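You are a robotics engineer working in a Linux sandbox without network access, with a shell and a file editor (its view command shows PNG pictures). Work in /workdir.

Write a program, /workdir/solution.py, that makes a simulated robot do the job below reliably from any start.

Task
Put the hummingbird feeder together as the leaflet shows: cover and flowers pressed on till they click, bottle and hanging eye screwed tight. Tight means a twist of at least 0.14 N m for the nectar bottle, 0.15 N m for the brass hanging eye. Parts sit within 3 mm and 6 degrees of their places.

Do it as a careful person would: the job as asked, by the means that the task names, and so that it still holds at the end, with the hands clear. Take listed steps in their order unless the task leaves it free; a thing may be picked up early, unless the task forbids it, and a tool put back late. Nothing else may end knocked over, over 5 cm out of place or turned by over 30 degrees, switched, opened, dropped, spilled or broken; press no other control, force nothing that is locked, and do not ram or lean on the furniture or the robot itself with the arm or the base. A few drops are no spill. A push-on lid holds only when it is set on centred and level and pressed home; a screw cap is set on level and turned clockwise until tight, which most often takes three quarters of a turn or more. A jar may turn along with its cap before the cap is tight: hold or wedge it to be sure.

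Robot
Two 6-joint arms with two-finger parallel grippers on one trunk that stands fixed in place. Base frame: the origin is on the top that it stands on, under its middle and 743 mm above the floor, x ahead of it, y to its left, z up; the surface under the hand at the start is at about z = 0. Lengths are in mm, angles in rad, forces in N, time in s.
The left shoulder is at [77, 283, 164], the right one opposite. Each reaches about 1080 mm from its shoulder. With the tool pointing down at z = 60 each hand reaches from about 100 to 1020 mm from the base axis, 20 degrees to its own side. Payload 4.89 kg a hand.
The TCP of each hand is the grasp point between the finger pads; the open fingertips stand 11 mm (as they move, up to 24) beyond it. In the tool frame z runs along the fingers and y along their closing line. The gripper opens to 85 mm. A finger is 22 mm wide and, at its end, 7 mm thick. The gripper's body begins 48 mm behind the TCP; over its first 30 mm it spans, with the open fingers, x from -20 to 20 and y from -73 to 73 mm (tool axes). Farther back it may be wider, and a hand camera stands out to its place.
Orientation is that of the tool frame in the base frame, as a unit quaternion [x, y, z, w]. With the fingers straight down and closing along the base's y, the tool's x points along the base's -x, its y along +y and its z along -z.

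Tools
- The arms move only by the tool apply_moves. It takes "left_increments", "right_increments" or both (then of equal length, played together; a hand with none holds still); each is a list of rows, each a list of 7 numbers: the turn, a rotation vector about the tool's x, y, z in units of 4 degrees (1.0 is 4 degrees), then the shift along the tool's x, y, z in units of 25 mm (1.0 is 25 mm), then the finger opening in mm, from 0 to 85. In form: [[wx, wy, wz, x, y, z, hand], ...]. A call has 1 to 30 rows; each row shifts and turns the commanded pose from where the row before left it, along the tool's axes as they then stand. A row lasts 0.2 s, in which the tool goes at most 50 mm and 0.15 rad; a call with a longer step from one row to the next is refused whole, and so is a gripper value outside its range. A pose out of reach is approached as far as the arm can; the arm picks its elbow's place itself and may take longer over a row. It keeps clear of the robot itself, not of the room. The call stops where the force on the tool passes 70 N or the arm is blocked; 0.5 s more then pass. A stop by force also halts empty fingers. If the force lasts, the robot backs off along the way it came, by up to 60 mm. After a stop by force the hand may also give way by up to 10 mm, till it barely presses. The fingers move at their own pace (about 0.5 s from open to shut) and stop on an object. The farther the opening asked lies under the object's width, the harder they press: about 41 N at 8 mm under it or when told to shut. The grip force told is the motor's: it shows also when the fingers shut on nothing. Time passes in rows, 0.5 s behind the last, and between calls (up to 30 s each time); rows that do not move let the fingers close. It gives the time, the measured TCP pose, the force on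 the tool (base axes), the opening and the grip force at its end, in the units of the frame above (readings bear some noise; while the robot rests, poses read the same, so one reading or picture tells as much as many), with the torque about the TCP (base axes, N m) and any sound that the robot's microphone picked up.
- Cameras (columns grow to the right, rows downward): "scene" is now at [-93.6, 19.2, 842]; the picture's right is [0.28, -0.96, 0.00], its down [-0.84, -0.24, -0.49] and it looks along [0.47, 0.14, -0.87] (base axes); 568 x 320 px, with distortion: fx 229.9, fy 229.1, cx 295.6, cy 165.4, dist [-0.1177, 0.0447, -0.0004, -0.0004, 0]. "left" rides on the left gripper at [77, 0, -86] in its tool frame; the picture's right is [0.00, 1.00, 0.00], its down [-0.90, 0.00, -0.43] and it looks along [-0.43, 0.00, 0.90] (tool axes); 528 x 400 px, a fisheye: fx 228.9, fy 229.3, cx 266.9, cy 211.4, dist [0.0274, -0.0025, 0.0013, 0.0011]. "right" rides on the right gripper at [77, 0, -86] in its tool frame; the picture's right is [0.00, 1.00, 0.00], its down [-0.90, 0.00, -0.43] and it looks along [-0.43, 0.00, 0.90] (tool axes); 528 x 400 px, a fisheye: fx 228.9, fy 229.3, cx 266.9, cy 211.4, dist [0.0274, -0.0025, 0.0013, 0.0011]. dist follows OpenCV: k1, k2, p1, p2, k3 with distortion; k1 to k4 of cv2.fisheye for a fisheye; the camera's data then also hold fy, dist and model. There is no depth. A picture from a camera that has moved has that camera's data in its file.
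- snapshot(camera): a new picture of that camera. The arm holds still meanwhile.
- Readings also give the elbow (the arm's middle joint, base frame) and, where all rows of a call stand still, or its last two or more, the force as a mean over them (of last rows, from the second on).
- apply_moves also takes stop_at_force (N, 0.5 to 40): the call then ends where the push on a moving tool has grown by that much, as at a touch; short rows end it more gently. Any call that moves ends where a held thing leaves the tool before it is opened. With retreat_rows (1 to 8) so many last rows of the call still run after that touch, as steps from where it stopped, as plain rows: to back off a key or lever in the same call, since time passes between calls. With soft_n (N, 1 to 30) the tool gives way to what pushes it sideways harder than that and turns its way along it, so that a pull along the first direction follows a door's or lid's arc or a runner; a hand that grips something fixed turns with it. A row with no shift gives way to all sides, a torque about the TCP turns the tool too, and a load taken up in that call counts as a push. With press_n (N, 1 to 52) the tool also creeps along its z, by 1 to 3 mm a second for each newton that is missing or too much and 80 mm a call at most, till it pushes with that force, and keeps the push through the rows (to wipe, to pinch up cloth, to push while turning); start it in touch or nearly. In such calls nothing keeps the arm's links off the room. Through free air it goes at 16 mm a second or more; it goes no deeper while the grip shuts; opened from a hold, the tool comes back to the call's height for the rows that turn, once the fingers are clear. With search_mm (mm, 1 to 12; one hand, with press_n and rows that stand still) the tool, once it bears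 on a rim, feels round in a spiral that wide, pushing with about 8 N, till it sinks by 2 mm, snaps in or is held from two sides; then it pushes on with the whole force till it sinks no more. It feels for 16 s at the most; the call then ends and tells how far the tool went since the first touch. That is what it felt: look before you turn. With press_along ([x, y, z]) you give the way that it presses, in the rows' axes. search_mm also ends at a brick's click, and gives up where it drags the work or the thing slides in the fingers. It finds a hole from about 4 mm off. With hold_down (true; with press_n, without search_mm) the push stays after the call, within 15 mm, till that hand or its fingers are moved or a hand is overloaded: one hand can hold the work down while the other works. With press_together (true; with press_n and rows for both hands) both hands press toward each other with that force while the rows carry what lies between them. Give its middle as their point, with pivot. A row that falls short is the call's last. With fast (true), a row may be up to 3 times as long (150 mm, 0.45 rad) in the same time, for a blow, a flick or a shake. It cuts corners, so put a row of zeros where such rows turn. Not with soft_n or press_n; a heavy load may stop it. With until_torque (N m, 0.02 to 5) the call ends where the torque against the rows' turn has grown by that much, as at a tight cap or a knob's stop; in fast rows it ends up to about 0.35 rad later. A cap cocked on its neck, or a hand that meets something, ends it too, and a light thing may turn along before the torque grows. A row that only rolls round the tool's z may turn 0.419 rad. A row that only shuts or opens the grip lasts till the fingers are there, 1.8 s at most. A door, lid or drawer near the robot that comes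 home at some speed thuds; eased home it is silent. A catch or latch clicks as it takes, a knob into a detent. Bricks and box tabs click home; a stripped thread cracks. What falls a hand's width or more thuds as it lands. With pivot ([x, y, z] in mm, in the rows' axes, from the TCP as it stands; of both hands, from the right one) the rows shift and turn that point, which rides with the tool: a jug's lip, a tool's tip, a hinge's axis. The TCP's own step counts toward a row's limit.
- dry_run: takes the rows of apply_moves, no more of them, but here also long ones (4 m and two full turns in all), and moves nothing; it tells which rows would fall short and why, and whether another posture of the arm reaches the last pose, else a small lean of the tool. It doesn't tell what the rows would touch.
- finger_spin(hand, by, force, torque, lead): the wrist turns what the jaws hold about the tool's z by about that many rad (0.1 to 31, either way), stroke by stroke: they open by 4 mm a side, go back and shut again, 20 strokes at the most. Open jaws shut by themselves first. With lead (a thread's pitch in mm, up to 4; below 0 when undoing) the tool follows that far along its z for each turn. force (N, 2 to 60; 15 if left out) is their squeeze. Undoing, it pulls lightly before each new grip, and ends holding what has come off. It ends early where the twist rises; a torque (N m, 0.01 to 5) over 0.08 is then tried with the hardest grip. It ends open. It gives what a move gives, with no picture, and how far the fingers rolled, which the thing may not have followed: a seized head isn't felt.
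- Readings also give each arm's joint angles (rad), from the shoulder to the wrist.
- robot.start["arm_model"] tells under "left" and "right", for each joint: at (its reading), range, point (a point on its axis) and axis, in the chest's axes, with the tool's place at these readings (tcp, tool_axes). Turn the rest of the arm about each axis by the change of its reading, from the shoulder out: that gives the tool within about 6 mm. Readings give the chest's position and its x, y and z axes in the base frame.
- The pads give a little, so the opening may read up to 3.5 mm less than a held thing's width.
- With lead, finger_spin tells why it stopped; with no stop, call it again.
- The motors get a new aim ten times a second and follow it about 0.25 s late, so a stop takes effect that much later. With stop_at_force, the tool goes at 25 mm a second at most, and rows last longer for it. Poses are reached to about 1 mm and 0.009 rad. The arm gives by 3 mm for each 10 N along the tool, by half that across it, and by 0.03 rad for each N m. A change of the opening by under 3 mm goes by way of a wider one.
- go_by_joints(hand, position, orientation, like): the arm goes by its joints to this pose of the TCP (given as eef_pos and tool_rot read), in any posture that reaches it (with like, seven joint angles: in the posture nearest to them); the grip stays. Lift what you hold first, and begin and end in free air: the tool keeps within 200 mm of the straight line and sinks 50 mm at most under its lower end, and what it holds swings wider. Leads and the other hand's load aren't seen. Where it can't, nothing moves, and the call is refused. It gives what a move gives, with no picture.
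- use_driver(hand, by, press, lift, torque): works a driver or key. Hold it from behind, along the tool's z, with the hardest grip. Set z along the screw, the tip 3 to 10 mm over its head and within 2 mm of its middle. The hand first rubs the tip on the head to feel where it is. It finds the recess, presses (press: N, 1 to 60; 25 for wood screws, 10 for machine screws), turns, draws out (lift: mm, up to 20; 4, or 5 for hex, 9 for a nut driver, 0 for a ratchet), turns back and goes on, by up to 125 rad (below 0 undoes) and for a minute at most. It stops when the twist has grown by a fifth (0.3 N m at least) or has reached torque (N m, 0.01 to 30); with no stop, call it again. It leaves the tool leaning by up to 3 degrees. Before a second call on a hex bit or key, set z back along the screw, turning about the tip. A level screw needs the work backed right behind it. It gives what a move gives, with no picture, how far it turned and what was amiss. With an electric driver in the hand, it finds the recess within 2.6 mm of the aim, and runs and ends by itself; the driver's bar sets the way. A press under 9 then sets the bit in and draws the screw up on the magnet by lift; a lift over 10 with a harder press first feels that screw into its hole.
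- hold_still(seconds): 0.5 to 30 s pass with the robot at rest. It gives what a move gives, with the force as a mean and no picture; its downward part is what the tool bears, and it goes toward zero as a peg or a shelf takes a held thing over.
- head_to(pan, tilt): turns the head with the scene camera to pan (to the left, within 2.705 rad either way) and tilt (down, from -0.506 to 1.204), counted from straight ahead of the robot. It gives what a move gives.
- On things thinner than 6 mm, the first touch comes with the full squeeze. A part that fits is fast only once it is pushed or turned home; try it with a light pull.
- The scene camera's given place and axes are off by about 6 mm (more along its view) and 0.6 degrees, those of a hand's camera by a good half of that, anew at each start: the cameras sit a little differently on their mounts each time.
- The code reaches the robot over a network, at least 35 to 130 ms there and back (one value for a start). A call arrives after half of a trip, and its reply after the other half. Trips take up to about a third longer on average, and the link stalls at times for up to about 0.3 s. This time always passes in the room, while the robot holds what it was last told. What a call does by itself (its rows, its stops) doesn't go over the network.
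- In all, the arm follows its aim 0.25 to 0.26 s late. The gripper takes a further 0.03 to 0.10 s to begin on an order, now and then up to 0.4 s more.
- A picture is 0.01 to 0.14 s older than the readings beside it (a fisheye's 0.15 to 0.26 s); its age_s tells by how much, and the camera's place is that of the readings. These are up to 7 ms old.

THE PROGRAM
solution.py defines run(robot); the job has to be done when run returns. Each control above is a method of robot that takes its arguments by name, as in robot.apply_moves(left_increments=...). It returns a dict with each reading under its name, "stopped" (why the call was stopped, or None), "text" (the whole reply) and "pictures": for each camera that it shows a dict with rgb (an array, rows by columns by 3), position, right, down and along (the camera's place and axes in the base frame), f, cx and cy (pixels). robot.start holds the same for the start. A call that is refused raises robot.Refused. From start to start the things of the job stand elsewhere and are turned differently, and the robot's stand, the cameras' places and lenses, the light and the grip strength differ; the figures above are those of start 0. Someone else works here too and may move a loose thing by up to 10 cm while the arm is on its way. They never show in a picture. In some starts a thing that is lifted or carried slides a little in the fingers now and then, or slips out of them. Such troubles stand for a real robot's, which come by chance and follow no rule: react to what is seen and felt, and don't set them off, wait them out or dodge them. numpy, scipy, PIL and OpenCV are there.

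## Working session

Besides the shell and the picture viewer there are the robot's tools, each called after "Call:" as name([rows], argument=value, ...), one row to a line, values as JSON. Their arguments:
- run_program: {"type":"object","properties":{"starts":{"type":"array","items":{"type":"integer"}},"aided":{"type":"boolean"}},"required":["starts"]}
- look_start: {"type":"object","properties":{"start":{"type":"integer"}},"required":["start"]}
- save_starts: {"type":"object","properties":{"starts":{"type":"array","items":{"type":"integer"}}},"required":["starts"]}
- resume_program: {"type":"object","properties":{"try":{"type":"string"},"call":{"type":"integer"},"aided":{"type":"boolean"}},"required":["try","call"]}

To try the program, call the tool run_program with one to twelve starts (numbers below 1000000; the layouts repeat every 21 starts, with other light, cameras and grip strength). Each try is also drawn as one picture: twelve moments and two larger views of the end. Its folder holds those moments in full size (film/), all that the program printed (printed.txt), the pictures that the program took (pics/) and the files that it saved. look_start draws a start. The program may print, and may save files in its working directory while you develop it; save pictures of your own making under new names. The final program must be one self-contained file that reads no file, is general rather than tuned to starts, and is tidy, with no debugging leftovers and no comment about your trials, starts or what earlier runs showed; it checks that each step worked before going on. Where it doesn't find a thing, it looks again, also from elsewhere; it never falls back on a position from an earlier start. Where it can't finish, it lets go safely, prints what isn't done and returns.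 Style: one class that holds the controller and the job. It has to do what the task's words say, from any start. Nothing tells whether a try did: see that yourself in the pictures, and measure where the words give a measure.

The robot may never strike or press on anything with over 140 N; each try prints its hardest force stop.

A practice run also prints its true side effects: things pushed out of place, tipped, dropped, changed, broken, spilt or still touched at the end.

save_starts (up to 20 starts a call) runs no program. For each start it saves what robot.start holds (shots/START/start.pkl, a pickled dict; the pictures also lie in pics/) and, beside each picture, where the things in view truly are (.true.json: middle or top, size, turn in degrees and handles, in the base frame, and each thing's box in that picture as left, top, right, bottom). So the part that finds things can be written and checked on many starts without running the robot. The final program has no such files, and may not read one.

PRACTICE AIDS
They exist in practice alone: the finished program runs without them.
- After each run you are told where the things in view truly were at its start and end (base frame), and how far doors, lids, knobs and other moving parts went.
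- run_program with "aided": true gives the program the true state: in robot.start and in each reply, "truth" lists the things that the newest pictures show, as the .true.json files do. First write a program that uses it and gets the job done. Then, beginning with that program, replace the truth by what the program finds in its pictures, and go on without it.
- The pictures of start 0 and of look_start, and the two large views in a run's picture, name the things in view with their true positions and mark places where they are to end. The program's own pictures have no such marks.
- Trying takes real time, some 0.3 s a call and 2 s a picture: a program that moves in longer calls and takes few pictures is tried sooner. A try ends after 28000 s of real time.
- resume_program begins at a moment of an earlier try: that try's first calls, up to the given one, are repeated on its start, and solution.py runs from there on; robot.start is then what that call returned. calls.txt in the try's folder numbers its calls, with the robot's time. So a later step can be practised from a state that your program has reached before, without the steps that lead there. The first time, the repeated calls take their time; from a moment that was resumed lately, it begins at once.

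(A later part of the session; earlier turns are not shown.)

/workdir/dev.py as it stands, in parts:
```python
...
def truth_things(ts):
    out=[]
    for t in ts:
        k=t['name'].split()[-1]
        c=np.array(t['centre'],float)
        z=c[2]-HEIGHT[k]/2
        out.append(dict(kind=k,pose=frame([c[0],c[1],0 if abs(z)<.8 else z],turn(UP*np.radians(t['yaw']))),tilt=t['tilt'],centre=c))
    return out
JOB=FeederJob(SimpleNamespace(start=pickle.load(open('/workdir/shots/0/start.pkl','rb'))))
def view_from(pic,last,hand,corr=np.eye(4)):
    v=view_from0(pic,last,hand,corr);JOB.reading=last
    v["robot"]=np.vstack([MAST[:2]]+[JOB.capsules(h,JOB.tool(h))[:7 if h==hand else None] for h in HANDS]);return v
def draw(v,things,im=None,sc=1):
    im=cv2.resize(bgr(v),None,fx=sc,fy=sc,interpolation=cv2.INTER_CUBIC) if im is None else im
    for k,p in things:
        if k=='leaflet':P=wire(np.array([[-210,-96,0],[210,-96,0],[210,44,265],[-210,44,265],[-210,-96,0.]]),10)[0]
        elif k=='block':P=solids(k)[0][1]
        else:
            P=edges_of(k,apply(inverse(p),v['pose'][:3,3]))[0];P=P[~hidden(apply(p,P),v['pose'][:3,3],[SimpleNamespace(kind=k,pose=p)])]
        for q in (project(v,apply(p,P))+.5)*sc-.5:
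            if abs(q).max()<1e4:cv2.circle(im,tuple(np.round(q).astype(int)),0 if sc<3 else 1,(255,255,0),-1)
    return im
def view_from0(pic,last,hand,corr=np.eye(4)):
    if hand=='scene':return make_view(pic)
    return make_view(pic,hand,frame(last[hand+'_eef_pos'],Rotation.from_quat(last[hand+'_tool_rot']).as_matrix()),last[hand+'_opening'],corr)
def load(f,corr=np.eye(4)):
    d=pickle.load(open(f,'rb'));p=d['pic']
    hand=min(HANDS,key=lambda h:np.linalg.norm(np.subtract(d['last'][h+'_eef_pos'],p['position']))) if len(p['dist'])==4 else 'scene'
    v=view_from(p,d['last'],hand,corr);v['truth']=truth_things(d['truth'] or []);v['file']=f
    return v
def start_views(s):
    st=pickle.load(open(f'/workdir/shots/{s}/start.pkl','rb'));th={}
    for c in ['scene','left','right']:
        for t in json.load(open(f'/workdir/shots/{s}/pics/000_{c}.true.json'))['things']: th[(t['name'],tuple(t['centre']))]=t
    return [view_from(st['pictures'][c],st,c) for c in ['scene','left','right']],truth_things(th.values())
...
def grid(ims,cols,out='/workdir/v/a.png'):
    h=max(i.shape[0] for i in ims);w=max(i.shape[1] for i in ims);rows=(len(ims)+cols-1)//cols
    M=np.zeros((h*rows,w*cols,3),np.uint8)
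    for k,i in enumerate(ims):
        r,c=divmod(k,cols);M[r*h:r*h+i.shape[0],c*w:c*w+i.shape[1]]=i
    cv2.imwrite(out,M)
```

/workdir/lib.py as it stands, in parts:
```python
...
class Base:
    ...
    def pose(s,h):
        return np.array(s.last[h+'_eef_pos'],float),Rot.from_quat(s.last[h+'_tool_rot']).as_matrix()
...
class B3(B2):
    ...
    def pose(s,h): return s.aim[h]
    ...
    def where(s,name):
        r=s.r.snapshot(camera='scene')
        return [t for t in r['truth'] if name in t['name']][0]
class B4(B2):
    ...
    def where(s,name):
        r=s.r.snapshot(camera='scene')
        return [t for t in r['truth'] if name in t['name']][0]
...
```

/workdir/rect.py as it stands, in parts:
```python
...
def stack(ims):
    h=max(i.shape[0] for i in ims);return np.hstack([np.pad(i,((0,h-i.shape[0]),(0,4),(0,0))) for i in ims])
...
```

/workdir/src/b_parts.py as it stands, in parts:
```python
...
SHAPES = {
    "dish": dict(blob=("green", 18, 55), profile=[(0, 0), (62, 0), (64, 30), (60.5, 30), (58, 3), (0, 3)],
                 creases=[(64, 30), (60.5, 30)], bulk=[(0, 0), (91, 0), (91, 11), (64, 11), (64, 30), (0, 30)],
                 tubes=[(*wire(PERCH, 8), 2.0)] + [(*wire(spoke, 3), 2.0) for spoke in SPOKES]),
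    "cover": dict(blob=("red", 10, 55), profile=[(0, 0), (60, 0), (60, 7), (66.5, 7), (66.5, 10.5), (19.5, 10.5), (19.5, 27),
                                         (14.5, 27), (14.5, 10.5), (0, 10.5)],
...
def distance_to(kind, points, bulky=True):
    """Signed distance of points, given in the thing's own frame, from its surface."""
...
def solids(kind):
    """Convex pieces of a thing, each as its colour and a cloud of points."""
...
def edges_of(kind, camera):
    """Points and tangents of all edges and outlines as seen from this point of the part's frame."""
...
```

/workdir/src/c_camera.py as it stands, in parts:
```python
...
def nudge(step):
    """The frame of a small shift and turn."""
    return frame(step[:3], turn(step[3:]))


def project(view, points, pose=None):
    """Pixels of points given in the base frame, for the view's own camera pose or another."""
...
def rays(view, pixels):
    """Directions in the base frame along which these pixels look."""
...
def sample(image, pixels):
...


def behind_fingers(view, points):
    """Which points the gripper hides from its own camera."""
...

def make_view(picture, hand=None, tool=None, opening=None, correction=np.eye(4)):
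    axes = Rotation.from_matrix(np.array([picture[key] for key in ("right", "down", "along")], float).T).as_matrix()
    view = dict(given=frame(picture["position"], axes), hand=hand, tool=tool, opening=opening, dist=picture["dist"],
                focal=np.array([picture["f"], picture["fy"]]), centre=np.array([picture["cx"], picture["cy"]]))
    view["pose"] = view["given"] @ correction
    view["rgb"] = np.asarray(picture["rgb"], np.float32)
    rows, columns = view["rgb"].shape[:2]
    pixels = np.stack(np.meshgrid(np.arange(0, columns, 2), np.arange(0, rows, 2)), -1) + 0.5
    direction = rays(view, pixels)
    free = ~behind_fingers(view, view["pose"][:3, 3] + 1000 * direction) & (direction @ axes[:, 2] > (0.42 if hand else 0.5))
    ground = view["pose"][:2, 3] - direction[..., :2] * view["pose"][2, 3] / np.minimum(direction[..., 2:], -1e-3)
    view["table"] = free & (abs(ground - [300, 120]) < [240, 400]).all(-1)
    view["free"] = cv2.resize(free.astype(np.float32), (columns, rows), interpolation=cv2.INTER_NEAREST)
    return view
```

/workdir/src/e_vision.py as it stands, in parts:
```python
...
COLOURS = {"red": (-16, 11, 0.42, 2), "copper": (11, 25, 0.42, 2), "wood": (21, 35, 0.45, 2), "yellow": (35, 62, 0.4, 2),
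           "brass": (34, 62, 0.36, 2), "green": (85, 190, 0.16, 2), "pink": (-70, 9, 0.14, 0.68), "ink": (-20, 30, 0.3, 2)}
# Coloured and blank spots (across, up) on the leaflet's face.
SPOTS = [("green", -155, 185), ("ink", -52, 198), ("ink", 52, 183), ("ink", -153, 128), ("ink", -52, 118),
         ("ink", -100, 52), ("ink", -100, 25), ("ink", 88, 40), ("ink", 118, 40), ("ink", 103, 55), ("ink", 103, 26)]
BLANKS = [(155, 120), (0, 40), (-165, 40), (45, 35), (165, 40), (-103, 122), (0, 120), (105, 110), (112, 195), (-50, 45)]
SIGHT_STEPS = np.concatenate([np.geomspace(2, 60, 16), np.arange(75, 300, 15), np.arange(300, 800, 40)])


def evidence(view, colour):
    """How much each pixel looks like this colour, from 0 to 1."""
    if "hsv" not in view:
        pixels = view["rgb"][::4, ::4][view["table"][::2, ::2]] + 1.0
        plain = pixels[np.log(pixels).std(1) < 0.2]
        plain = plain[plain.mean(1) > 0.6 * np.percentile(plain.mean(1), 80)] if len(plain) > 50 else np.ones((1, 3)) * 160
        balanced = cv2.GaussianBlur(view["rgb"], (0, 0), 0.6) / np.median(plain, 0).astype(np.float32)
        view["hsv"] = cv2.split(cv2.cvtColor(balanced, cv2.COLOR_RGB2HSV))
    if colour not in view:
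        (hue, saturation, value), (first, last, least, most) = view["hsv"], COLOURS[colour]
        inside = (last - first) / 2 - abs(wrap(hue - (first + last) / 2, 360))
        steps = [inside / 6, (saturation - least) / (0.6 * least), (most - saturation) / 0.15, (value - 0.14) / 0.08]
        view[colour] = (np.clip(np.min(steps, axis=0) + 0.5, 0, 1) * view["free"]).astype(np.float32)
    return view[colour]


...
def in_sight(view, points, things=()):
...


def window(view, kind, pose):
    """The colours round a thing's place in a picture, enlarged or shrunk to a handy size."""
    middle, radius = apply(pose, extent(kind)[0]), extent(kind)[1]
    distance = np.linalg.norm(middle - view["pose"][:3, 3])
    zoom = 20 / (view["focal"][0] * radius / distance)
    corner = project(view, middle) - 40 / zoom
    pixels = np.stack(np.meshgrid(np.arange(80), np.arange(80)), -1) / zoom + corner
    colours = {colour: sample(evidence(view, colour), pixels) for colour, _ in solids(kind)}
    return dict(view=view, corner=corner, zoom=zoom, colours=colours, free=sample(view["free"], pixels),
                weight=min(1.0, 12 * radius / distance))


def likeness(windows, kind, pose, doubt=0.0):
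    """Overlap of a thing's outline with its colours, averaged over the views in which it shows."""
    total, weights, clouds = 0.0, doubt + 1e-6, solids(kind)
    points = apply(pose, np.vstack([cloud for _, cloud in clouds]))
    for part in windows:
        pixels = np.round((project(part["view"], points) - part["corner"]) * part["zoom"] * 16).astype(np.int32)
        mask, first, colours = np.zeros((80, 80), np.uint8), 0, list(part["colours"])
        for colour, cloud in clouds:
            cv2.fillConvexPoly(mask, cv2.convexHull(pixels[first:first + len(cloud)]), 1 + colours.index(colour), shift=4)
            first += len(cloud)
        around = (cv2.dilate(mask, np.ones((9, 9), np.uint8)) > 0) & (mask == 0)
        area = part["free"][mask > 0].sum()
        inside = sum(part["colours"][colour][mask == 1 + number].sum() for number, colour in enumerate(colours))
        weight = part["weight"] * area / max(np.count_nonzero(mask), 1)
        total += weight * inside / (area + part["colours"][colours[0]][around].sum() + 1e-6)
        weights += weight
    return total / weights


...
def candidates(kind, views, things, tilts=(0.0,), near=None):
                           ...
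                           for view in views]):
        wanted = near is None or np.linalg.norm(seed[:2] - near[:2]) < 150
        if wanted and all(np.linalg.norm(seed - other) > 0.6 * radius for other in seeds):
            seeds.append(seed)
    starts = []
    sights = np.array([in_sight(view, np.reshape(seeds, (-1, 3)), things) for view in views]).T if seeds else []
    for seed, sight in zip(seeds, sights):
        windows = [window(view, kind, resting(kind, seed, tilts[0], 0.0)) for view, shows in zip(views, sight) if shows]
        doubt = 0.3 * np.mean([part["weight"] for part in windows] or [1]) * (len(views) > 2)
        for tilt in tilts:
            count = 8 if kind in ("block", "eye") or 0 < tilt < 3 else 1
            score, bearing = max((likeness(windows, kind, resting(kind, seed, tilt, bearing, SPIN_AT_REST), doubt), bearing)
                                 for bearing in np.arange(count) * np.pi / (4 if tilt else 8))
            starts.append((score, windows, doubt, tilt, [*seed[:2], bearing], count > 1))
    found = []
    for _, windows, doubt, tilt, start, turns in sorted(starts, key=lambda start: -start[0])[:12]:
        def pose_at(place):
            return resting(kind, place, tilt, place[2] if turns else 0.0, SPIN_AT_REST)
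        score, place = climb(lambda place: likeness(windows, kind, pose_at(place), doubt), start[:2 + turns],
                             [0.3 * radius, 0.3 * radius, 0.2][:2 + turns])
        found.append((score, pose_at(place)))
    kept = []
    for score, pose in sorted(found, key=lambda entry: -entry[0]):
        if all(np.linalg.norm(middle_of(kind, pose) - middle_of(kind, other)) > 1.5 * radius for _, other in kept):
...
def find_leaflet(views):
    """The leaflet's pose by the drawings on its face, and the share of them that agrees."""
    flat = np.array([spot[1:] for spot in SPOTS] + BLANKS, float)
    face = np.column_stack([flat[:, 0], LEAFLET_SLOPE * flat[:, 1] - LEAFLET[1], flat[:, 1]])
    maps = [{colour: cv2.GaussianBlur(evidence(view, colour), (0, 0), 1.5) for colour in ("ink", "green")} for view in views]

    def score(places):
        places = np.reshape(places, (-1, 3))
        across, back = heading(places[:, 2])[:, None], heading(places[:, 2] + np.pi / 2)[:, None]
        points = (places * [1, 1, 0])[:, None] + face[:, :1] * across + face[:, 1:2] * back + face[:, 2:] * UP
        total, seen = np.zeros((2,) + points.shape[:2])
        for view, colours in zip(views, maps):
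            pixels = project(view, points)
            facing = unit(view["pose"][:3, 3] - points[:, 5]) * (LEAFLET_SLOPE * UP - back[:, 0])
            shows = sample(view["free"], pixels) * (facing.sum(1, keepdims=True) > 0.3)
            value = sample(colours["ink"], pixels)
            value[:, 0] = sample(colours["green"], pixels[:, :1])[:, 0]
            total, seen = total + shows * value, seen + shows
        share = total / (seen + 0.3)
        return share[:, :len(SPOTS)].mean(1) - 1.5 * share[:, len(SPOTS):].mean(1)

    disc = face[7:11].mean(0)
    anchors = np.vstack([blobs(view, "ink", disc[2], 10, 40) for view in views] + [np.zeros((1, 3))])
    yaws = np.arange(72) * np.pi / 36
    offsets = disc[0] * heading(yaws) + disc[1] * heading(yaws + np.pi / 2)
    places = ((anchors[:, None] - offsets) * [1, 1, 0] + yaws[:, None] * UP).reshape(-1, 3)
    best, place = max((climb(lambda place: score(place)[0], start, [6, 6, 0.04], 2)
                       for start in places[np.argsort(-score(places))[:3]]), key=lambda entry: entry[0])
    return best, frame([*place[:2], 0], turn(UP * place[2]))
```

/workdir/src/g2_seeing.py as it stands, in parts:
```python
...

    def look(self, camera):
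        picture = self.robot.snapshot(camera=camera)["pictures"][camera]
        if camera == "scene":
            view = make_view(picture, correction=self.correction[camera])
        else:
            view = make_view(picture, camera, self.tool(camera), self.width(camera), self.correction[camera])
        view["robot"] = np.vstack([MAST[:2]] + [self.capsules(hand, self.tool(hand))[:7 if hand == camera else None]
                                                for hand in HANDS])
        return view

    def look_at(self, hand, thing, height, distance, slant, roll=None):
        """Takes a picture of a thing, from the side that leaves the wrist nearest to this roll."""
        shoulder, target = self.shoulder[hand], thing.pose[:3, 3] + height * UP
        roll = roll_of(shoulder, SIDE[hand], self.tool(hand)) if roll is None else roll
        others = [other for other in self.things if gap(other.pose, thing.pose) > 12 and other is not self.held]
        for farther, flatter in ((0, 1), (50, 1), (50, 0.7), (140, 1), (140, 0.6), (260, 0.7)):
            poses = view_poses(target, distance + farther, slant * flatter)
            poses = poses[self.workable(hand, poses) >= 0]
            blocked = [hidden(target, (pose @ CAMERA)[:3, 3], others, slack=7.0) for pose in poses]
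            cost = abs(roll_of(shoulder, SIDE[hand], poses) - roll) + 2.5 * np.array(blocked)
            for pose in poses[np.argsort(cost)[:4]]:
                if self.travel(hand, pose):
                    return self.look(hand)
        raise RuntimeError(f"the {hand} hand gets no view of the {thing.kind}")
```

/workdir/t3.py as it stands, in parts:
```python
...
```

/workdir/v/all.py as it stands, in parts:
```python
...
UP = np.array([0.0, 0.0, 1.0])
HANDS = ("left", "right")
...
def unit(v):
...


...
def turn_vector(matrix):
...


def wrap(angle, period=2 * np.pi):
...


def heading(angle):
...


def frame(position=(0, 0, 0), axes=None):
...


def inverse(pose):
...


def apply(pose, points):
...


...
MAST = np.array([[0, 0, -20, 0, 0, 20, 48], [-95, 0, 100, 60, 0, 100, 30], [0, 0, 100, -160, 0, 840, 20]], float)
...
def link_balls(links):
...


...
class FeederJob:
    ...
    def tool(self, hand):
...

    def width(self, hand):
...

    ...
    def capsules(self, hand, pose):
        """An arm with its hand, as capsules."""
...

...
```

```bash
cd /workdir; python3 - <<'E'
p='/workdir/src/e_vision.py';s=open(p).read()
s=s.replace('''        total += weight * inside / (area + part["colours"][colours[0]][around].sum() + 1e-6)''','''        total += weight * (inside / (area + 1e-6) - part["colours"][colours[0]][around].sum() / (part["free"][around].sum() + 1))''')
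a=s.index("SPOTS =");b=s.index("SIGHT_STEPS =")
s=s[:a]+'''SPOTS = [(-155, 185), (103, 40), (-52, 198), (52, 183), (-153, 128), (-52, 118), (-100, 52), (-100, 25), (-52, 91)]
BLANKS = [(155, 120), (0, 40), (-165, 40), (48, 35), (160, 40), (-103, 122), (0, 120), (105, 110), (112, 195), (-50, 45)]
'''+s[b:]
s=s.replace("# Coloured and blank spots (across, up) on the leaflet's face.","# Spots (across, up) on the leaflet's face: the green dish, the big round roof, other drawings; blank paper.")
s=s.replace("flat = np.array([spot[1:] for spot in SPOTS] + BLANKS, float)","flat = np.array(SPOTS + BLANKS, float)")
s=s.replace("disc = face[7:11].mean(0)","disc = face[1]").replace("points[:, 5])","points[:, 1])")
open(p,'w').write(s)
E
python3 t3.py; cat > t4.py <<'E'
exec(open('/workdir/dev.py').read())
ims=[]
for s in (35,39):
    V=[load(f) for f in sorted(glob.glob(f'runs/021_start{s}/*survey*.pkl'))];sc,p=find_leaflet(V)
    ims+=[draw(v,[('leaflet',p)]) for v in (V[0],V[2],V[3])]
grid(ims,3)
for d in sorted(glob.glob('runs/021_*')):
    T=truth_things(pickle.load(open(d+'/all.pk','rb')));o={'flower':[],'eye':[]}
    for f in sorted(glob.glob(d+'/*survey*t.pkl')):
        v=load(f);evidence(v,'yellow')
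        for t in T:
            if t['kind'] in o and in_sight(v,t['centre'][None])[0]:
                q=np.round(project(v,t['centre'])).astype(int);sl=np.s_[max(q[1]-12,0):q[1]+13,max(q[0]-12,0):q[0]+13]
                e=v['yellow'][sl]>.5;h,s,V_=[a[sl] for a in v['hsv']]
                if e.sum()>5:o[t['kind']].append([np.median(V_[e]),np.median(V_[e])/np.median(V_[s<.3]),np.median(h[e]),np.median(s[e])])
    print(d[-2:],*[f'{k} {np.min(x,0)} {np.max(x,0)}' for k,x in o.items() if x])
E
python3 t4.py
```

```text
22 leaf 0.38 12mm -2d |dis 73(2) 29[x] |cov 80(2) 14[cu] |roo 72(4) |blo 83(4) |bot 57(4) 31[x] |cup 65(2) 28[x] |flo 63(1) 63(2) 62(2) 46(3) 42[ey] |eye 54[fl] 54(2) 11s
24 leaf 0.65 3mm -1d |dis 80(2) 19[x] |cov 82(4) 14[cu] |roo 68(6) 16[bl] |blo 76(2) 22[ro] |bot 56(3) 17[x] |cup 62(6) 26[x] |flo 64(3) 60(2) 60(3) 58(3) 42[ey] |eye 53[fl] 52[fl] 11s
25 leaf 0.59 7mm -0d |dis 71(1) 20[x] |cov 77(3) 14[cu] |roo 72(4) |blo 83(3) 21[ro] |bot 52(3) |cup 66(2) |flo 53(1) 53(3) 50(4) 48(5) 46[ey] |eye 53(2) 46[fl] 11s
26 leaf 0.58 9mm 1d |dis 79(3) 30[x] |cov 85(2) 15[cu] |roo 53(2) 17[x] |blo 68(2) 19[ro] |bot 55(3) 31[ro] |cup 66(2) 26[x] |flo 64(2) 61(3) 58(0) 41(2) 40[ey] |eye 55[fl] 55(2) 12s
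28 leaf 0.59 21mm 2d |dis 74(6) 40[x] |cov 84(6) 15[x] |roo 73(11) |blo 83(1) 17[ro] |bot 49(4) 20[x] |cup 64(11) 30[x] |flo 53(5) 46(2) 46[ey] 45(2) 41(3) |eye 52[fl] 50[fl] 11s
30 leaf 0.56 17mm -1d |dis 69(8) 24[x] |cov 79(4) 15[cu] |roo 69(4) |blo 81(6) 21[ro] |bot 47(2) 19[x] |cup 66(5) 26[x] |flo 52(6) 52(7) 50(8) 47(5) 38[ey] |eye 47[fl] 46(7) 13s
32 leaf 0.43 7mm -0d |dis 71(2) 27[x] |cov 78(2) 15[cu] |roo 66(4) |blo 80(5) 20[ro] |bot 53(8) 15[x] |cup 62(4) 25[x] |flo 55(4) 55(4) 53(5) 52(5) 35[ey] |eye 47[fl] 47[fl] 14s
35 leaf 0.33 [  65.88 -119.66]-34 |dis 77(1) 12[x] |cov |roo 48(9) 14[x] |blo 85(1) 19[ro] |bot 68[x] 59(3) |cup 54(3) 21[x] |flo 60(2) 57(2) 57(2) 55(3) 32[ey] |eye 55[fl] 54[fl] 14s
36 leaf 0.36 [-206.19   98.59]54 |dis 78(4) 22[x] |cov 79(4) 12[x] |roo 69(3) |blo 83(2) 21[ro] |bot 53(3) 17[x] |cup 52(3) 27[x] |flo 51(4) 50(4) 49(4) 49(3) 39[ey] |eye 51(4) 50[fl] 15s
37 leaf 0.65 10mm 0d |dis 75(1) 32[x] |cov 84(2) 15[cu] |roo 68(2) |blo 84(1) 18[ro] |bot 55(1) 22[ro] |cup 70(0) 33[x] |flo 68(2) 66(2) 62(2) 56(5) 47[ey] |eye 50[fl] 50[fl] 12s
39 leaf 0.34 [ 177.62 -152.48]-4 |dis 74(5) 28[x] |cov |roo 74(6) 14[x] |blo 83(7) 21[ro] |bot 58(3) 44[ro] |cup 17[x] |flo 59(4) 57(5) 51(7) 51(4) 38[ey] |eye 51[fl] 50[fl] 13s
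41 leaf 0.52 13mm 2d |dis 73(1) 31[x] |cov 75(2) 16[cu] |roo 69(2) 12[x] |blo 82(5) 20[ro] |bot 52(7) 20[x] |cup 67(2) 29[x] |flo 54(1) 51(5) 50(3) 49(6) 39[ey] |eye 48[fl] 48[fl] 14s
22 flower [ 0.73  0.74 42.32  0.49] [ 1.02  1.14 52.59  0.72] eye [ 0.62  0.64 39.96  0.53] [ 0.68  0.72 43.43  0.59]
24 flower [ 0.97  0.92 42.18  0.62] [ 1.13  1.1  45.9   0.79] eye [ 0.59  0.6  39.38  0.52] [ 0.74  0.78 42.57  0.63]
25 flower [ 0.39  0.7  41.72  0.47] [ 1.17  1.14 53.4   0.78] eye [ 0.58  0.6  40.06  0.53] [ 0.67  0.72 42.96  0.6 ]
26 flower [ 0.6   0.64 37.85  0.6 ] [ 1.08  1.16 45.99  0.8 ] eye [ 0.36  0.6  40.84  0.55] [ 0.5   0.92 46.26  0.65]
28 flower [ 0.66  0.79 40.74  0.52] [ 1.05  1.14 47.86  0.7 ] eye [ 0.52  0.6  38.91  0.54] [ 0.74  0.82 43.42  0.58]
30 flower [ 0.84  0.83 42.21  0.6 ] [ 1.07  1.16 46.07  0.75] eye [ 0.62  0.68 39.94  0.56] [ 0.67  0.75 42.33  0.61]
32 flower [ 0.69  0.88 42.25  0.57] [ 1.09  1.11 49.68  0.75] eye [ 0.57  0.6  38.85  0.55] [ 0.62  0.66 41.    0.64]
35 flower [ 0.78  0.9  42.83  0.59] [ 1.08  1.64 46.2   0.76] eye [ 0.56  0.55 38.51  0.54] [ 0.63  0.75 41.09  0.65]
36 flower [ 0.88  0.92 42.71  0.63] [ 1.15  1.2  46.51  0.79] eye [ 0.48  0.55 38.46  0.55] [ 0.63  0.75 42.94  0.68]
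37 flower [ 0.67  0.87 41.99  0.57] [ 1.1   1.11 51.33  0.73] eye [ 0.56  0.68 40.92  0.6 ] [ 0.6   0.74 42.3   0.6 ]
39 flower [ 0.88  0.91 40.31  0.61] [ 1.14  1.12 45.88  0.75] eye [ 0.52  0.57 42.17  0.57] [ 0.61  0.63 44.69  0.6 ]
41 flower [ 0.97  0.9  41.03  0.56] [ 1.1   1.07 44.92  0.81] eye [ 0.57  0.57 40.56  0.55] [ 0.62  0.66 42.23  0.62]
```

View /workdir/v/a.png

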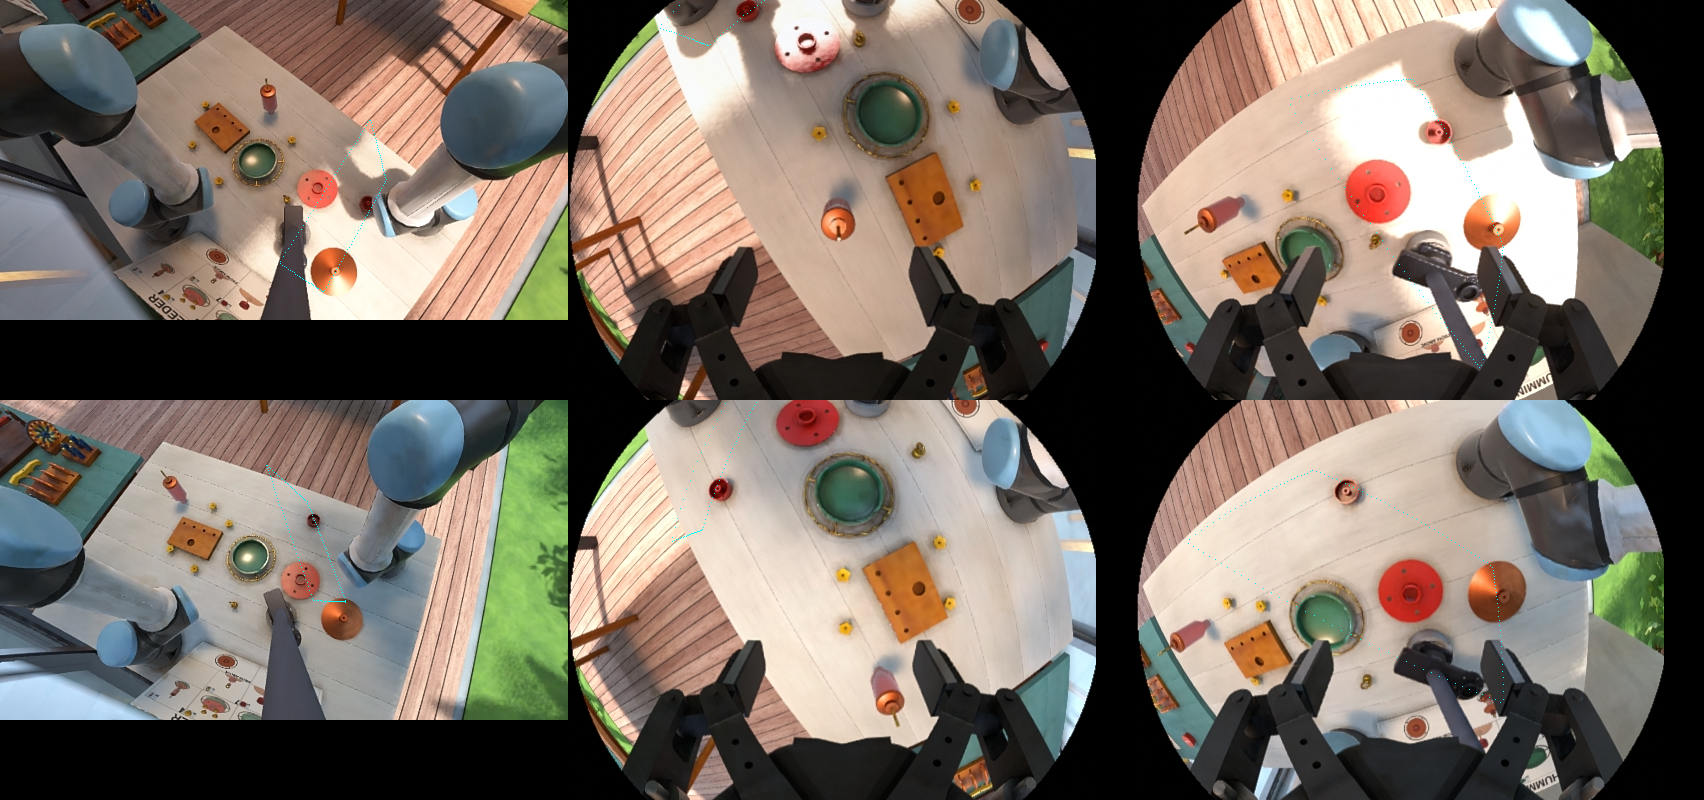

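```bash
cd /workdir; python3 - <<'E'
p='/workdir/src/c_camera.py';s=open(p).read()
s=s[:s.index("def make_view")]+'''def make_view(picture, correction, robot, hand=None, tool=None, opening=None):
    """A picture with its camera, the pixels that the fingers leave free, and how far away the robot's balls cover them."""
    axes = Rotation.from_matrix(np.array([picture[key] for key in ("right", "down", "along")], float).T).as_matrix()
    view = dict(pose=frame(picture["position"], axes) @ correction, rgb=np.asarray(picture["rgb"], np.float32),
                focal=np.array([picture["f"], picture["fy"]]), centre=np.array([picture["cx"], picture["cy"]]),
                dist=picture["dist"], hand=hand, tool=tool, opening=opening)
    rows, columns = view["rgb"].shape[:2]
    camera = view["pose"][:3, 3]
    direction = rays(view, np.stack(np.meshgrid(np.arange(0, columns, 4), np.arange(0, rows, 4)), -1) + 1.5)
    free = ~behind_fingers(view, camera + 1000 * direction) & (direction @ axes[:, 2] > (0.42 if hand else 0.5))
    distance = np.linalg.norm(robot[:, :3] - camera, axis=1)
    covers = direction @ (robot[:, :3] - camera).T > np.sqrt(np.maximum(distance ** 2 - robot[:, 3] ** 2, 0))
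    depth = np.where(covers, distance, 5000.0).min(-1)
    ground = camera[:2] - direction[..., :2] * camera[2] / np.minimum(direction[..., 2:], -1e-3)
    view["table"] = free & (depth > 4000) & (abs(ground - [300, 120]) < [240, 400]).all(-1)
    for key, coarse in (("free", free), ("depth", depth)):
        view[key] = cv2.resize(coarse.astype(np.float32), (columns, rows), interpolation=cv2.INTER_NEAREST)
    return view


def uncovered(view, pixels, distance):
    """How free of the robot these pixels are, for things at this distance."""
    return sample(view["free"], pixels) * (sample(view["depth"], pixels) > distance)
'''
open(p,'w').write(s)
p='/workdir/src/e_vision.py';s=open(p).read()
a=s.index("def evidence");b=s.index("def window")
s=s[:a]+'''def develop(view):
    """Adds hue, saturation and value against the table's white, brightness against the table nearby, and edge tones."""
    pixels = view["rgb"][::4, ::4][view["table"]] + 1.0
    plain = pixels[np.log(pixels).std(1) < 0.2]
    plain = plain[plain.mean(1) > 0.6 * np.percentile(plain.mean(1), 80)] if len(plain) > 50 else np.full((1, 3), 160.0)
    balanced = cv2.GaussianBlur(view["rgb"], (0, 0), 0.6) / np.median(plain, 0).astype(np.float32)
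    _, saturation, value = view["hsv"] = cv2.split(cv2.cvtColor(balanced, cv2.COLOR_RGB2HSV))
    grey = (saturation < 0.3) * view["free"] + 1e-4
    nearby = cv2.GaussianBlur(value * grey, (0, 0), 7) / cv2.GaussianBlur(grey, (0, 0), 7)
    view["bright"] = np.clip((value / (nearby + 1e-3) - 0.7) / 0.25, 0, 1)
    view["tones"] = balanced @ np.array([[0.17, 0.17, 0.17], [1, -1, 0], [0.5, 0.5, -1]], np.float32).T
    return view


def evidence(view, colour):
    """How much each pixel looks like this colour, from 0 to 1."""
    if colour not in view:
        (hue, saturation, value), (first, last, least, most) = view["hsv"], COLOURS[colour]
        inside = (last - first) / 2 - abs(wrap(hue - (first + last) / 2, 360))
        steps = [inside / 6, (saturation - least) / (0.6 * least), (most - saturation) / 0.15, (value - 0.14) / 0.08]
        shade = {"yellow": 0.7 + 0.3 * view["bright"], "brass": 1 - 0.45 * view["bright"]}.get(colour, 1)
        view[colour] = (np.clip(np.min(steps, axis=0) + 0.5, 0, 1) * shade * view["free"]).astype(np.float32)
    return view[colour]


def hidden(points, camera, things, slack=-0.7):
    """Which points lie behind one of these things, as seen from the camera."""
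    span = camera - points
    reach = np.minimum(SIGHT_STEPS / np.linalg.norm(span, axis=-1, keepdims=True), 0.9)
    ray = points[..., None, :] + reach[..., None] * span[..., None, :]
    blocked = np.zeros(points.shape[:-1], bool)
    for thing in things:
        blocked |= (distance_to(thing.kind, apply(inverse(thing.pose), ray), False) < slack).any(-1)
    return blocked


def in_sight(view, points, things=()):
    camera, pixels = view["pose"][:3, 3], project(view, points)
    framed = ((pixels > 3) & (pixels < np.array(view["free"].shape[::-1]) - 4)).all(-1)
    framed &= unit(points - camera) @ view["pose"][:3, 2] > (0.43 if view["hand"] else 0.5)
    framed &= sample(view["depth"], pixels) > np.linalg.norm(points - camera, axis=-1)
    return framed & ~behind_fingers(view, points) & ~hidden(points, camera, things)


'''+s[b:]
s=s.replace('''    colours = {colour: sample(evidence(view, colour), pixels) for colour, _ in solids(kind)}
    return dict(view=view, corner=corner, zoom=zoom, colours=colours, free=sample(view["free"], pixels),
                weight=min(1.0, 12 * radius / distance))''','''    free = uncovered(view, pixels, distance)
    colours = {colour: free * sample(evidence(view, colour), pixels) for colour in dict(solids(kind))}
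    return dict(view=view, corner=corner, zoom=zoom, colours=colours, any=np.max(list(colours.values()), axis=0),
                free=free, weight=min(1.0, 12 * radius / distance))''')
s=s.replace('part["colours"][colours[0]][around].sum()','part["any"][around].sum()')
s=s.replace("doubt = 0.3 *","doubt = 0.5 *")
s=s.replace('''            shows = sample(view["free"], pixels) * (facing.sum(1, keepdims=True) > 0.3)''','''            shows = uncovered(view, pixels, np.linalg.norm(points - view["pose"][:3, 3], axis=-1))
            shows *= facing.sum(1, keepdims=True) > 0.25''')
s=s.replace("sorted(starts, key=lambda start: -start[0])[:12]:","sorted(starts, key=lambda start: -start[0])[:4 if radius > 30 else 10]:")
open(p,'w').write(s)
p='/workdir/src/g2_seeing.py';s=open(p).read()
a=s.index("    def look(");b=s.index("    def look_at")
s=s[:a]+'''    def look(self, camera):
        return self.view_of(camera, self.robot.snapshot(camera=camera)["pictures"][camera])

    def view_of(self, camera, picture):
        arms = [self.capsules(hand, self.tool(hand))[:7 if hand == camera else None] for hand in HANDS]
        pole = np.linspace([0, 0, 100, 20], [-140, 0, 745, 20], 30)
        robot = np.vstack([link_balls(np.vstack([MAST[:2], *arms])), pole])
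        gripper = () if camera == "scene" else (camera, self.tool(camera), min(self.width(camera), 85))
        return develop(make_view(picture, self.correction[camera], robot, *gripper))

'''+s[b:]
open(p,'w').write(s)
p='/workdir/dev.py';s=open(p).read()
a=s.index("def view_from(");b=s.index("def draw");c=s.index("def view_from0");d=s.index("def load")
s=s[:a]+'''def view_from(pic,last,hand,corr=np.eye(4)):
    JOB.reading=last;JOB.correction[hand]=corr;return JOB.view_of(hand,pic)
'''+s[b:c]+s[d:]
open(p,'w').write(s)
E
cat > src/f_edges.py <<'E'


# ---------------------------------------------------------------- measuring things by their edges

def nearest_edges(view, pixels, normals, reach):
    """For each pixel, how far along its normal the likeliest edge lies, and how clear that edge is (0 to 1)."""
    offsets = np.arange(-reach - 1.5, reach + 1.6, 0.5)
    tones = sample(view["tones"], pixels[:, None] + offsets[:, None] * normals[:, None])
    change, offsets = np.linalg.norm(tones[:, 4:] - tones[:, :-4], axis=-1), offsets[2:-2]
    before, here, after = change[:, :-2], change[:, 1:-1], change[:, 2:]
    merit = np.sqrt(here) * ((here >= before) & (here > after)) * np.exp(-(offsets[1:-1] / reach) ** 2)
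    pick = np.arange(len(pixels)), merit.argmax(1)
    fraction = 0.25 * (after - before)[pick] / np.maximum((2 * here - before - after)[pick], 1e-6)
    return offsets[1:-1][pick[1]] + np.clip(fraction, -0.3, 0.3), np.clip(here[pick] / 0.12, 0, 1) ** 2 * (merit[pick] > 0)


def pixel_rates(view, points, normals, pivot):
    """How fast points move along their normals in the picture, for each shift along and turn about the pivot's axes."""
    axes = pivot[:3, :3].T
    moves = np.concatenate([np.broadcast_to(axes, (len(points), 3, 3)), np.cross(axes, (points - pivot[:3, 3])[:, None])], 1)
    return ((project(view, points[:, None] + 1e-4 * moves) - project(view, points)[:, None]) * normals[:, None]).sum(-1) * 1e4


def fit_edges(views, groups, scene, camera_spread=None, reaches=(5, 3, 2, 1.5)):
    """Moves groups of things until their edges lie on those in the views. Gives the share of edges that agrees.

    A group is (things, pivot, spread): it moves as one, by shifts along and turns about the pivot's axes that are
    about as large as the six spreads. With camera_spread the views' one camera is corrected too.
    """
    spread = np.concatenate([group[2] for group in groups] + [camera_spread or np.zeros(6)]) + 1e-6
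    moved, sights, agreement = np.zeros(len(spread)), [], 0.0
    for view, (number, (members, pivot, _)) in itertools.product(views, enumerate(groups)):
        for thing in members:
            points, tangents = edges_of(thing.kind, apply(inverse(thing.pose), view["pose"][:3, 3]))
            shows = in_sight(view, apply(thing.pose, points), [thing] + [other for other in scene if other is not thing])
            if shows.sum() > 4:
                sights.append((view, number, pivot, thing, points[shows], tangents[shows]))
    for reach in reaches if sights else ():
        rates, misses, weights = [], [], []
        for view, number, pivot, thing, local, tangents in sights:
            points = apply(thing.pose, local)
            pixels = project(view, points)
            normals = unit(project(view, apply(thing.pose, local + 0.1 * tangents)) - pixels)[:, ::-1] * [1, -1]
            rate = np.zeros((len(points), len(spread)))
            rate[:, 6 * number:6 * number + 6] = pixel_rates(view, points, normals, pivot)
            rate[:, -6:] = -pixel_rates(view, points, normals, view["pose"])
            for series, value in zip((rates, misses, weights), (rate, *nearest_edges(view, pixels, normals, reach))):
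                series.append(value)
        rates, misses, weights = np.vstack(rates) * spread, np.concatenate(misses), np.concatenate(weights)
        step = np.zeros(len(spread))
        for scale in np.array([0.7, 0.4, 0.3, 0.3]) * reach:
            trusted = rates.T * weights / (1 + ((misses - rates @ step) / scale) ** 2) ** 2
            step = np.linalg.solve(trusted @ rates + np.eye(len(spread)), trusted @ misses - moved)
        moved += step
        agreement = np.mean((weights > 0.1) & (abs(misses - rates @ step) < 0.8))
        steps = (step * spread).reshape(-1, 6)
        for (members, pivot, _), motion in zip(groups, steps):
            for thing in members:
                thing.pose = pivot @ nudge(motion) @ inverse(pivot) @ thing.pose
        for view in views:
            view["pose"] = view["pose"] @ nudge(steps[-1])
    return agreement
E
cat > t5.py <<'E'
exec(open('/workdir/dev.py').read())
T=[SimpleNamespace(name=i,**t) for i,t in enumerate(start_views(0)[1])]
for hand in HANDS:
    V=[v for v in (load(f) for f in sorted(glob.glob('runs/005_start0/*.pkl'))) if v['hand']==hand and 'cup' not in v['file']]
    P0=V[0]['pose'].copy();t0=time.time()
    G=[([t],frame(t.pose[:3,3]),[1,1,0,0,0,.02]) for t in T if t.kind in('dish','cover','roof','cup','bottle')]
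    a=fit_edges(V,G,T,[4,4,4,.007,.007,.007],(7,5,3,2,1.5,1.5));C=inverse(P0)@V[0]['pose']
    print(hand,len(V),a,C[:3,3],np.degrees(turn_vector(C[:3,:3])),time.time()-t0,[g[0][0].pose[:2,3]-g[0][0].centre[:2] for g in G])
    for v in V:globals().setdefault('ALL',{})[os.path.basename(v['file'])[:2]]=v
def crop(n,k,half=75,sc=3):
    v=ALL[n];t=min((t for t in T if t.kind==k),key=lambda t:np.linalg.norm(project(v,t.centre)-v['centre']))
    im=draw(v,[(k,t.pose)],sc=sc);c=(project(v,t.centre)*sc).astype(int);h=225
    return im[max(c[1]-h,0):c[1]+h,max(c[0]-h,0):c[0]+h]
grid([crop('02','cover',sc=2),crop('11','dish',sc=2),crop('07','roof',sc=2),crop('17','bottle',sc=2),crop('04','eye',sc=6),crop('12','flower',sc=6),crop('14','flower',sc=6),crop('10','cup',sc=6)],4)
E
python3 t5.py
```

```text
left 9 0.5589821368385575 [-0.21  1.3   0.97] [0.33 0.21 0.25] 3.232496976852417 [array([0.47, 1.46]), array([-0.71, -0.72]), array([-0.16, -0.18]), array([-0.98,  0.06]), array([-0.16, -0.09])]
right 7 0.4980887974125257 [0.5  0.09 4.34] [-0.26  0.16 -0.26] 1.7154769897460938 [array([ 0.43, -2.14]), array([-0.24, -0.68]), array([-0.27, -0.64]), array([-0.61,  0.12]), array([-0.97,  0.53])]
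```

View /workdir/v/a.png

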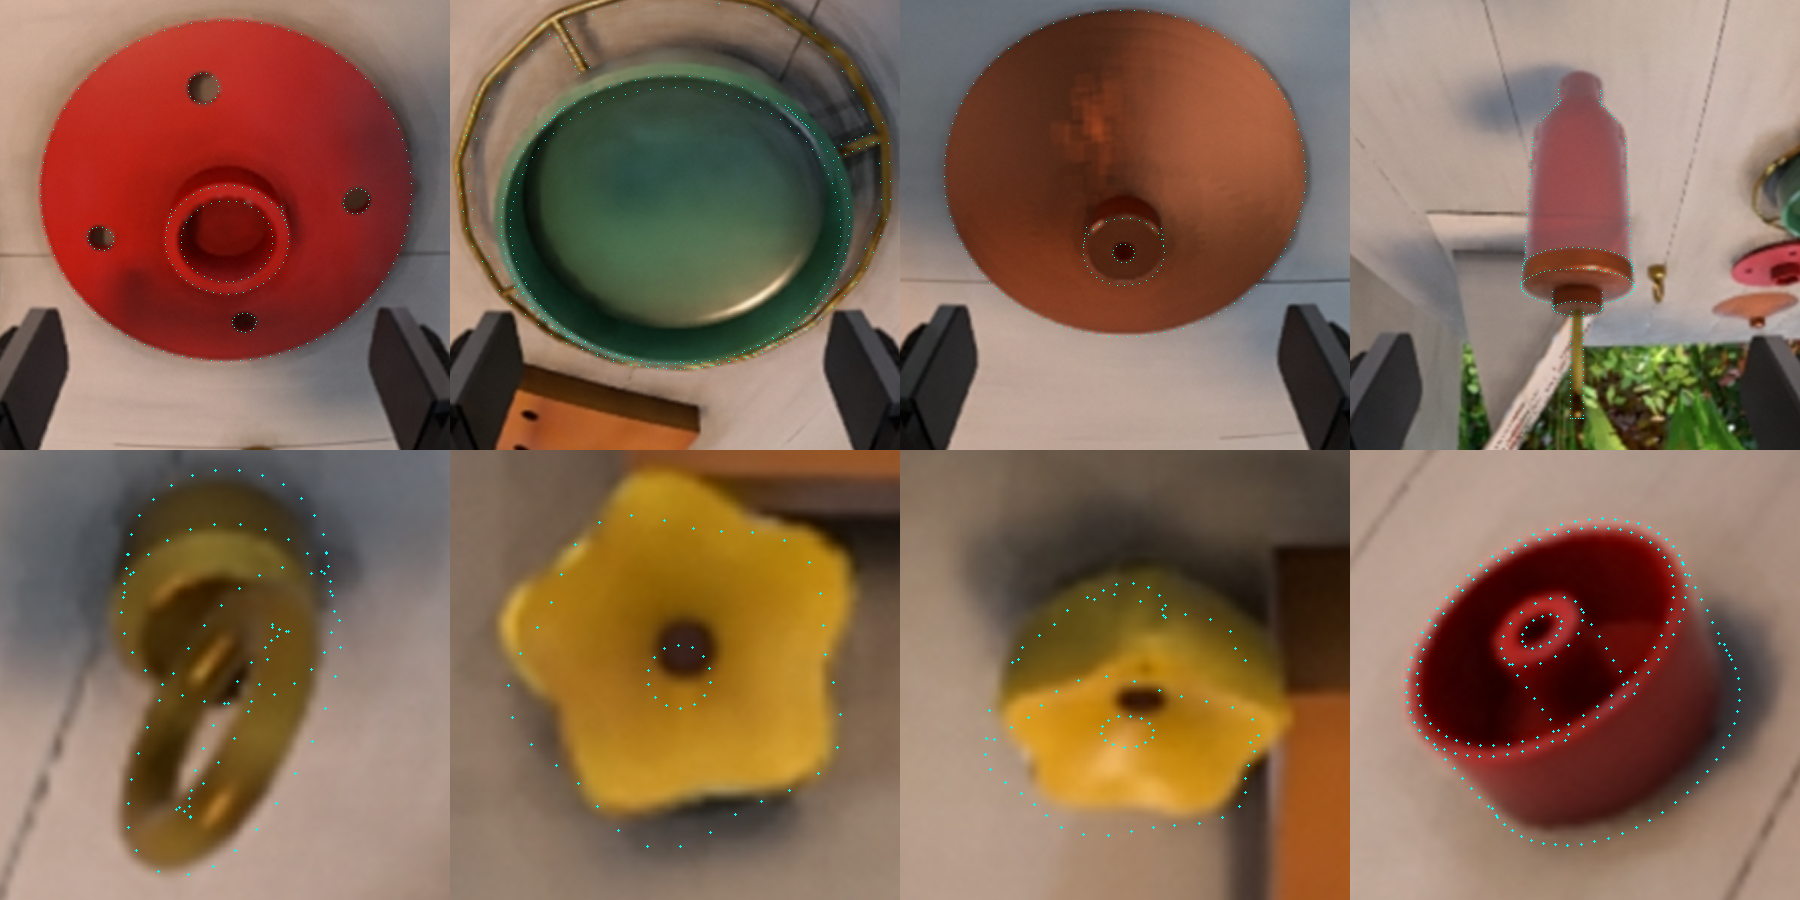

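```bash
cd /workdir; cat > t6.py <<'E'
exec(open('/workdir/dev.py').read())
SETS=[]
def prep(V,T):
    for hand in HANDS:
        W=[v for v in V if v['hand']==hand]
        if len(W)<4:continue
        TT=[SimpleNamespace(name=i,**t) for i,t in enumerate(T)]
        G=[([t],frame(t.pose[:3,3]),[.3,.3,0,0,0,.01]) for t in TT if t.kind in('cover','roof','bottle')+tuple(sys.argv[1:])]
        a=fit_edges(W,G,TT,[4,4,4,.007,.007,.007],(7,5,3,2,1.5,1.5))
        SETS.append((W,TT))
prep([load(f) for f in sorted(glob.glob('runs/005_start0/*.pkl'))],start_views(0)[1])
for d in sorted(glob.glob('runs/021_*'))+sorted(glob.glob('runs/020_*')):
    prep([load(f) for f in sorted(glob.glob(d+'/*t.pkl'))],truth_things(pickle.load(open(d+'/all.pk','rb'))))
pickle.dump(SETS,open('v/sets.pk','wb'))
E
python3 t6.py; cat > t7.py <<'E'
exec(open('/workdir/dev.py').read())
SETS=pickle.load(open('v/sets.pk','rb'))
def vote(kind,r0,r1,z0,z1,maxd):
    st=max(r1-r0,z1-z0)/110;R,Z=np.meshgrid(np.arange(r0,r1,st),np.arange(z1,z0,-st));acc=0*R;n=0
    for W,T in SETS:
        for t in T:
            if t.kind!=kind or t.tilt:continue
            for v in W:
                cam=v['pose'][:3,3]
                if np.linalg.norm(cam-t.centre)>maxd or not in_sight(v,t.centre[None]+0.)[0]:continue
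                tn=v['tones'];gx=cv2.Sobel(tn,-1,1,0);gy=cv2.Sobel(tn,-1,0,1);n+=1
                for a in np.arange(30)*np.pi/15:
                    P=t.pose[:3,3]+R[...,None]*heading(a)+Z[...,None]*UP;q=project(v,P);nn=unit(project(v,P+heading(a+np.pi/2)*.1)-q)[...,::-1]*[1,-1]
                    g=np.linalg.norm(sample(gx,q)*nn[...,:1]+sample(gy,q)*nn[...,1:],axis=-1)
                    acc+=np.minimum(g,2.5)*sample(v['free'],q)
    acc=(acc-acc.min())/np.ptp(acc);im=cv2.applyColorMap(cv2.resize((acc*255).astype(np.uint8),None,fx=4,fy=4,interpolation=cv2.INTER_CUBIC),cv2.COLORMAP_TURBO)
    f=lambda r,z:(int((r-r0)/st*4+2),int((z1-z)/st*4+2))
    cv2.polylines(im,[np.array([f(*p) for p in SHAPES[kind]['profile']])],False,(255,255,255))
    for r in range(int(np.ceil(r0/5))*5,int(r1),5):cv2.putText(im,str(r),(f(r,0)[0],im.shape[0]-3),0,.35,(255,255,255));cv2.line(im,(f(r,0)[0],im.shape[0]-18),(f(r,0)[0],im.shape[0]),(255,255,255))
    for z in range(int(np.ceil(z0/5))*5,int(z1),5):cv2.putText(im,'-'+str(z),(0,f(0,z)[1]+3),0,.35,(255,255,255))
    cv2.putText(im,f'{kind} {n}',(40,15),0,.5,(255,255,255))
    pk=(acc>=cv2.dilate(acc,np.ones((9,9))))&(acc>.35);print(kind,[(round(float(r),1),round(float(z),1),round(float(a),2)) for r,z,a in zip(R[pk],Z[pk],acc[pk])])
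    return im
grid([vote('dish',50,95,-3,36,330),vote('cover',52,74,-3,19,330),vote('cover',8,30,8,30,300),vote('cup',0,30,-3,32,300),vote('roof',0,22,16,38,300),vote('roof',60,78,-5,12,330),vote('flower',0,22,-2,24,200),vote('eye',0,20,-3,20,220)],4)
E
python3 t7.py
```

```text
dish [(62.7, 31.9, 0.82), (66.0, 29.5, 1.0), (57.8, 12.3, 0.36), (88.5, 12.3, 0.94), (65.1, 3.7, 0.39), (64.3, -0.8, 0.4)]
cover [(66.8, 10.4, 1.0)]
cover [(15.2, 26.8, 1.0), (19.6, 26.2, 0.49)]
cup [(0.0, 30.7, 0.45), (2.9, 27.9, 0.74), (7.3, 27.9, 0.73), (0.0, 26.0, 0.46), (23.9, 25.3, 1.0), (2.5, 24.0, 0.46), (22.3, 1.1, 0.44)]
roof [(1.0, 36.8, 0.6), (3.0, 34.6, 1.0), (12.2, 34.2, 0.64), (0.0, 32.6, 0.53), (0.0, 25.4, 0.37), (13.2, 21.4, 0.35)]
roof [(71.0, 0.9, 1.0)]
flower [(13.5, 19.0, 0.9), (0.0, 18.3, 0.6), (2.4, 15.3, 1.0), (0.0, 9.1, 0.53), (9.7, 5.6, 0.4)]
eye [(0.0, 20.0, 0.45), (4.4, 19.0, 0.36), (10.9, 10.8, 1.0), (0.0, 7.2, 0.4), (10.5, -0.5, 0.87)]
```

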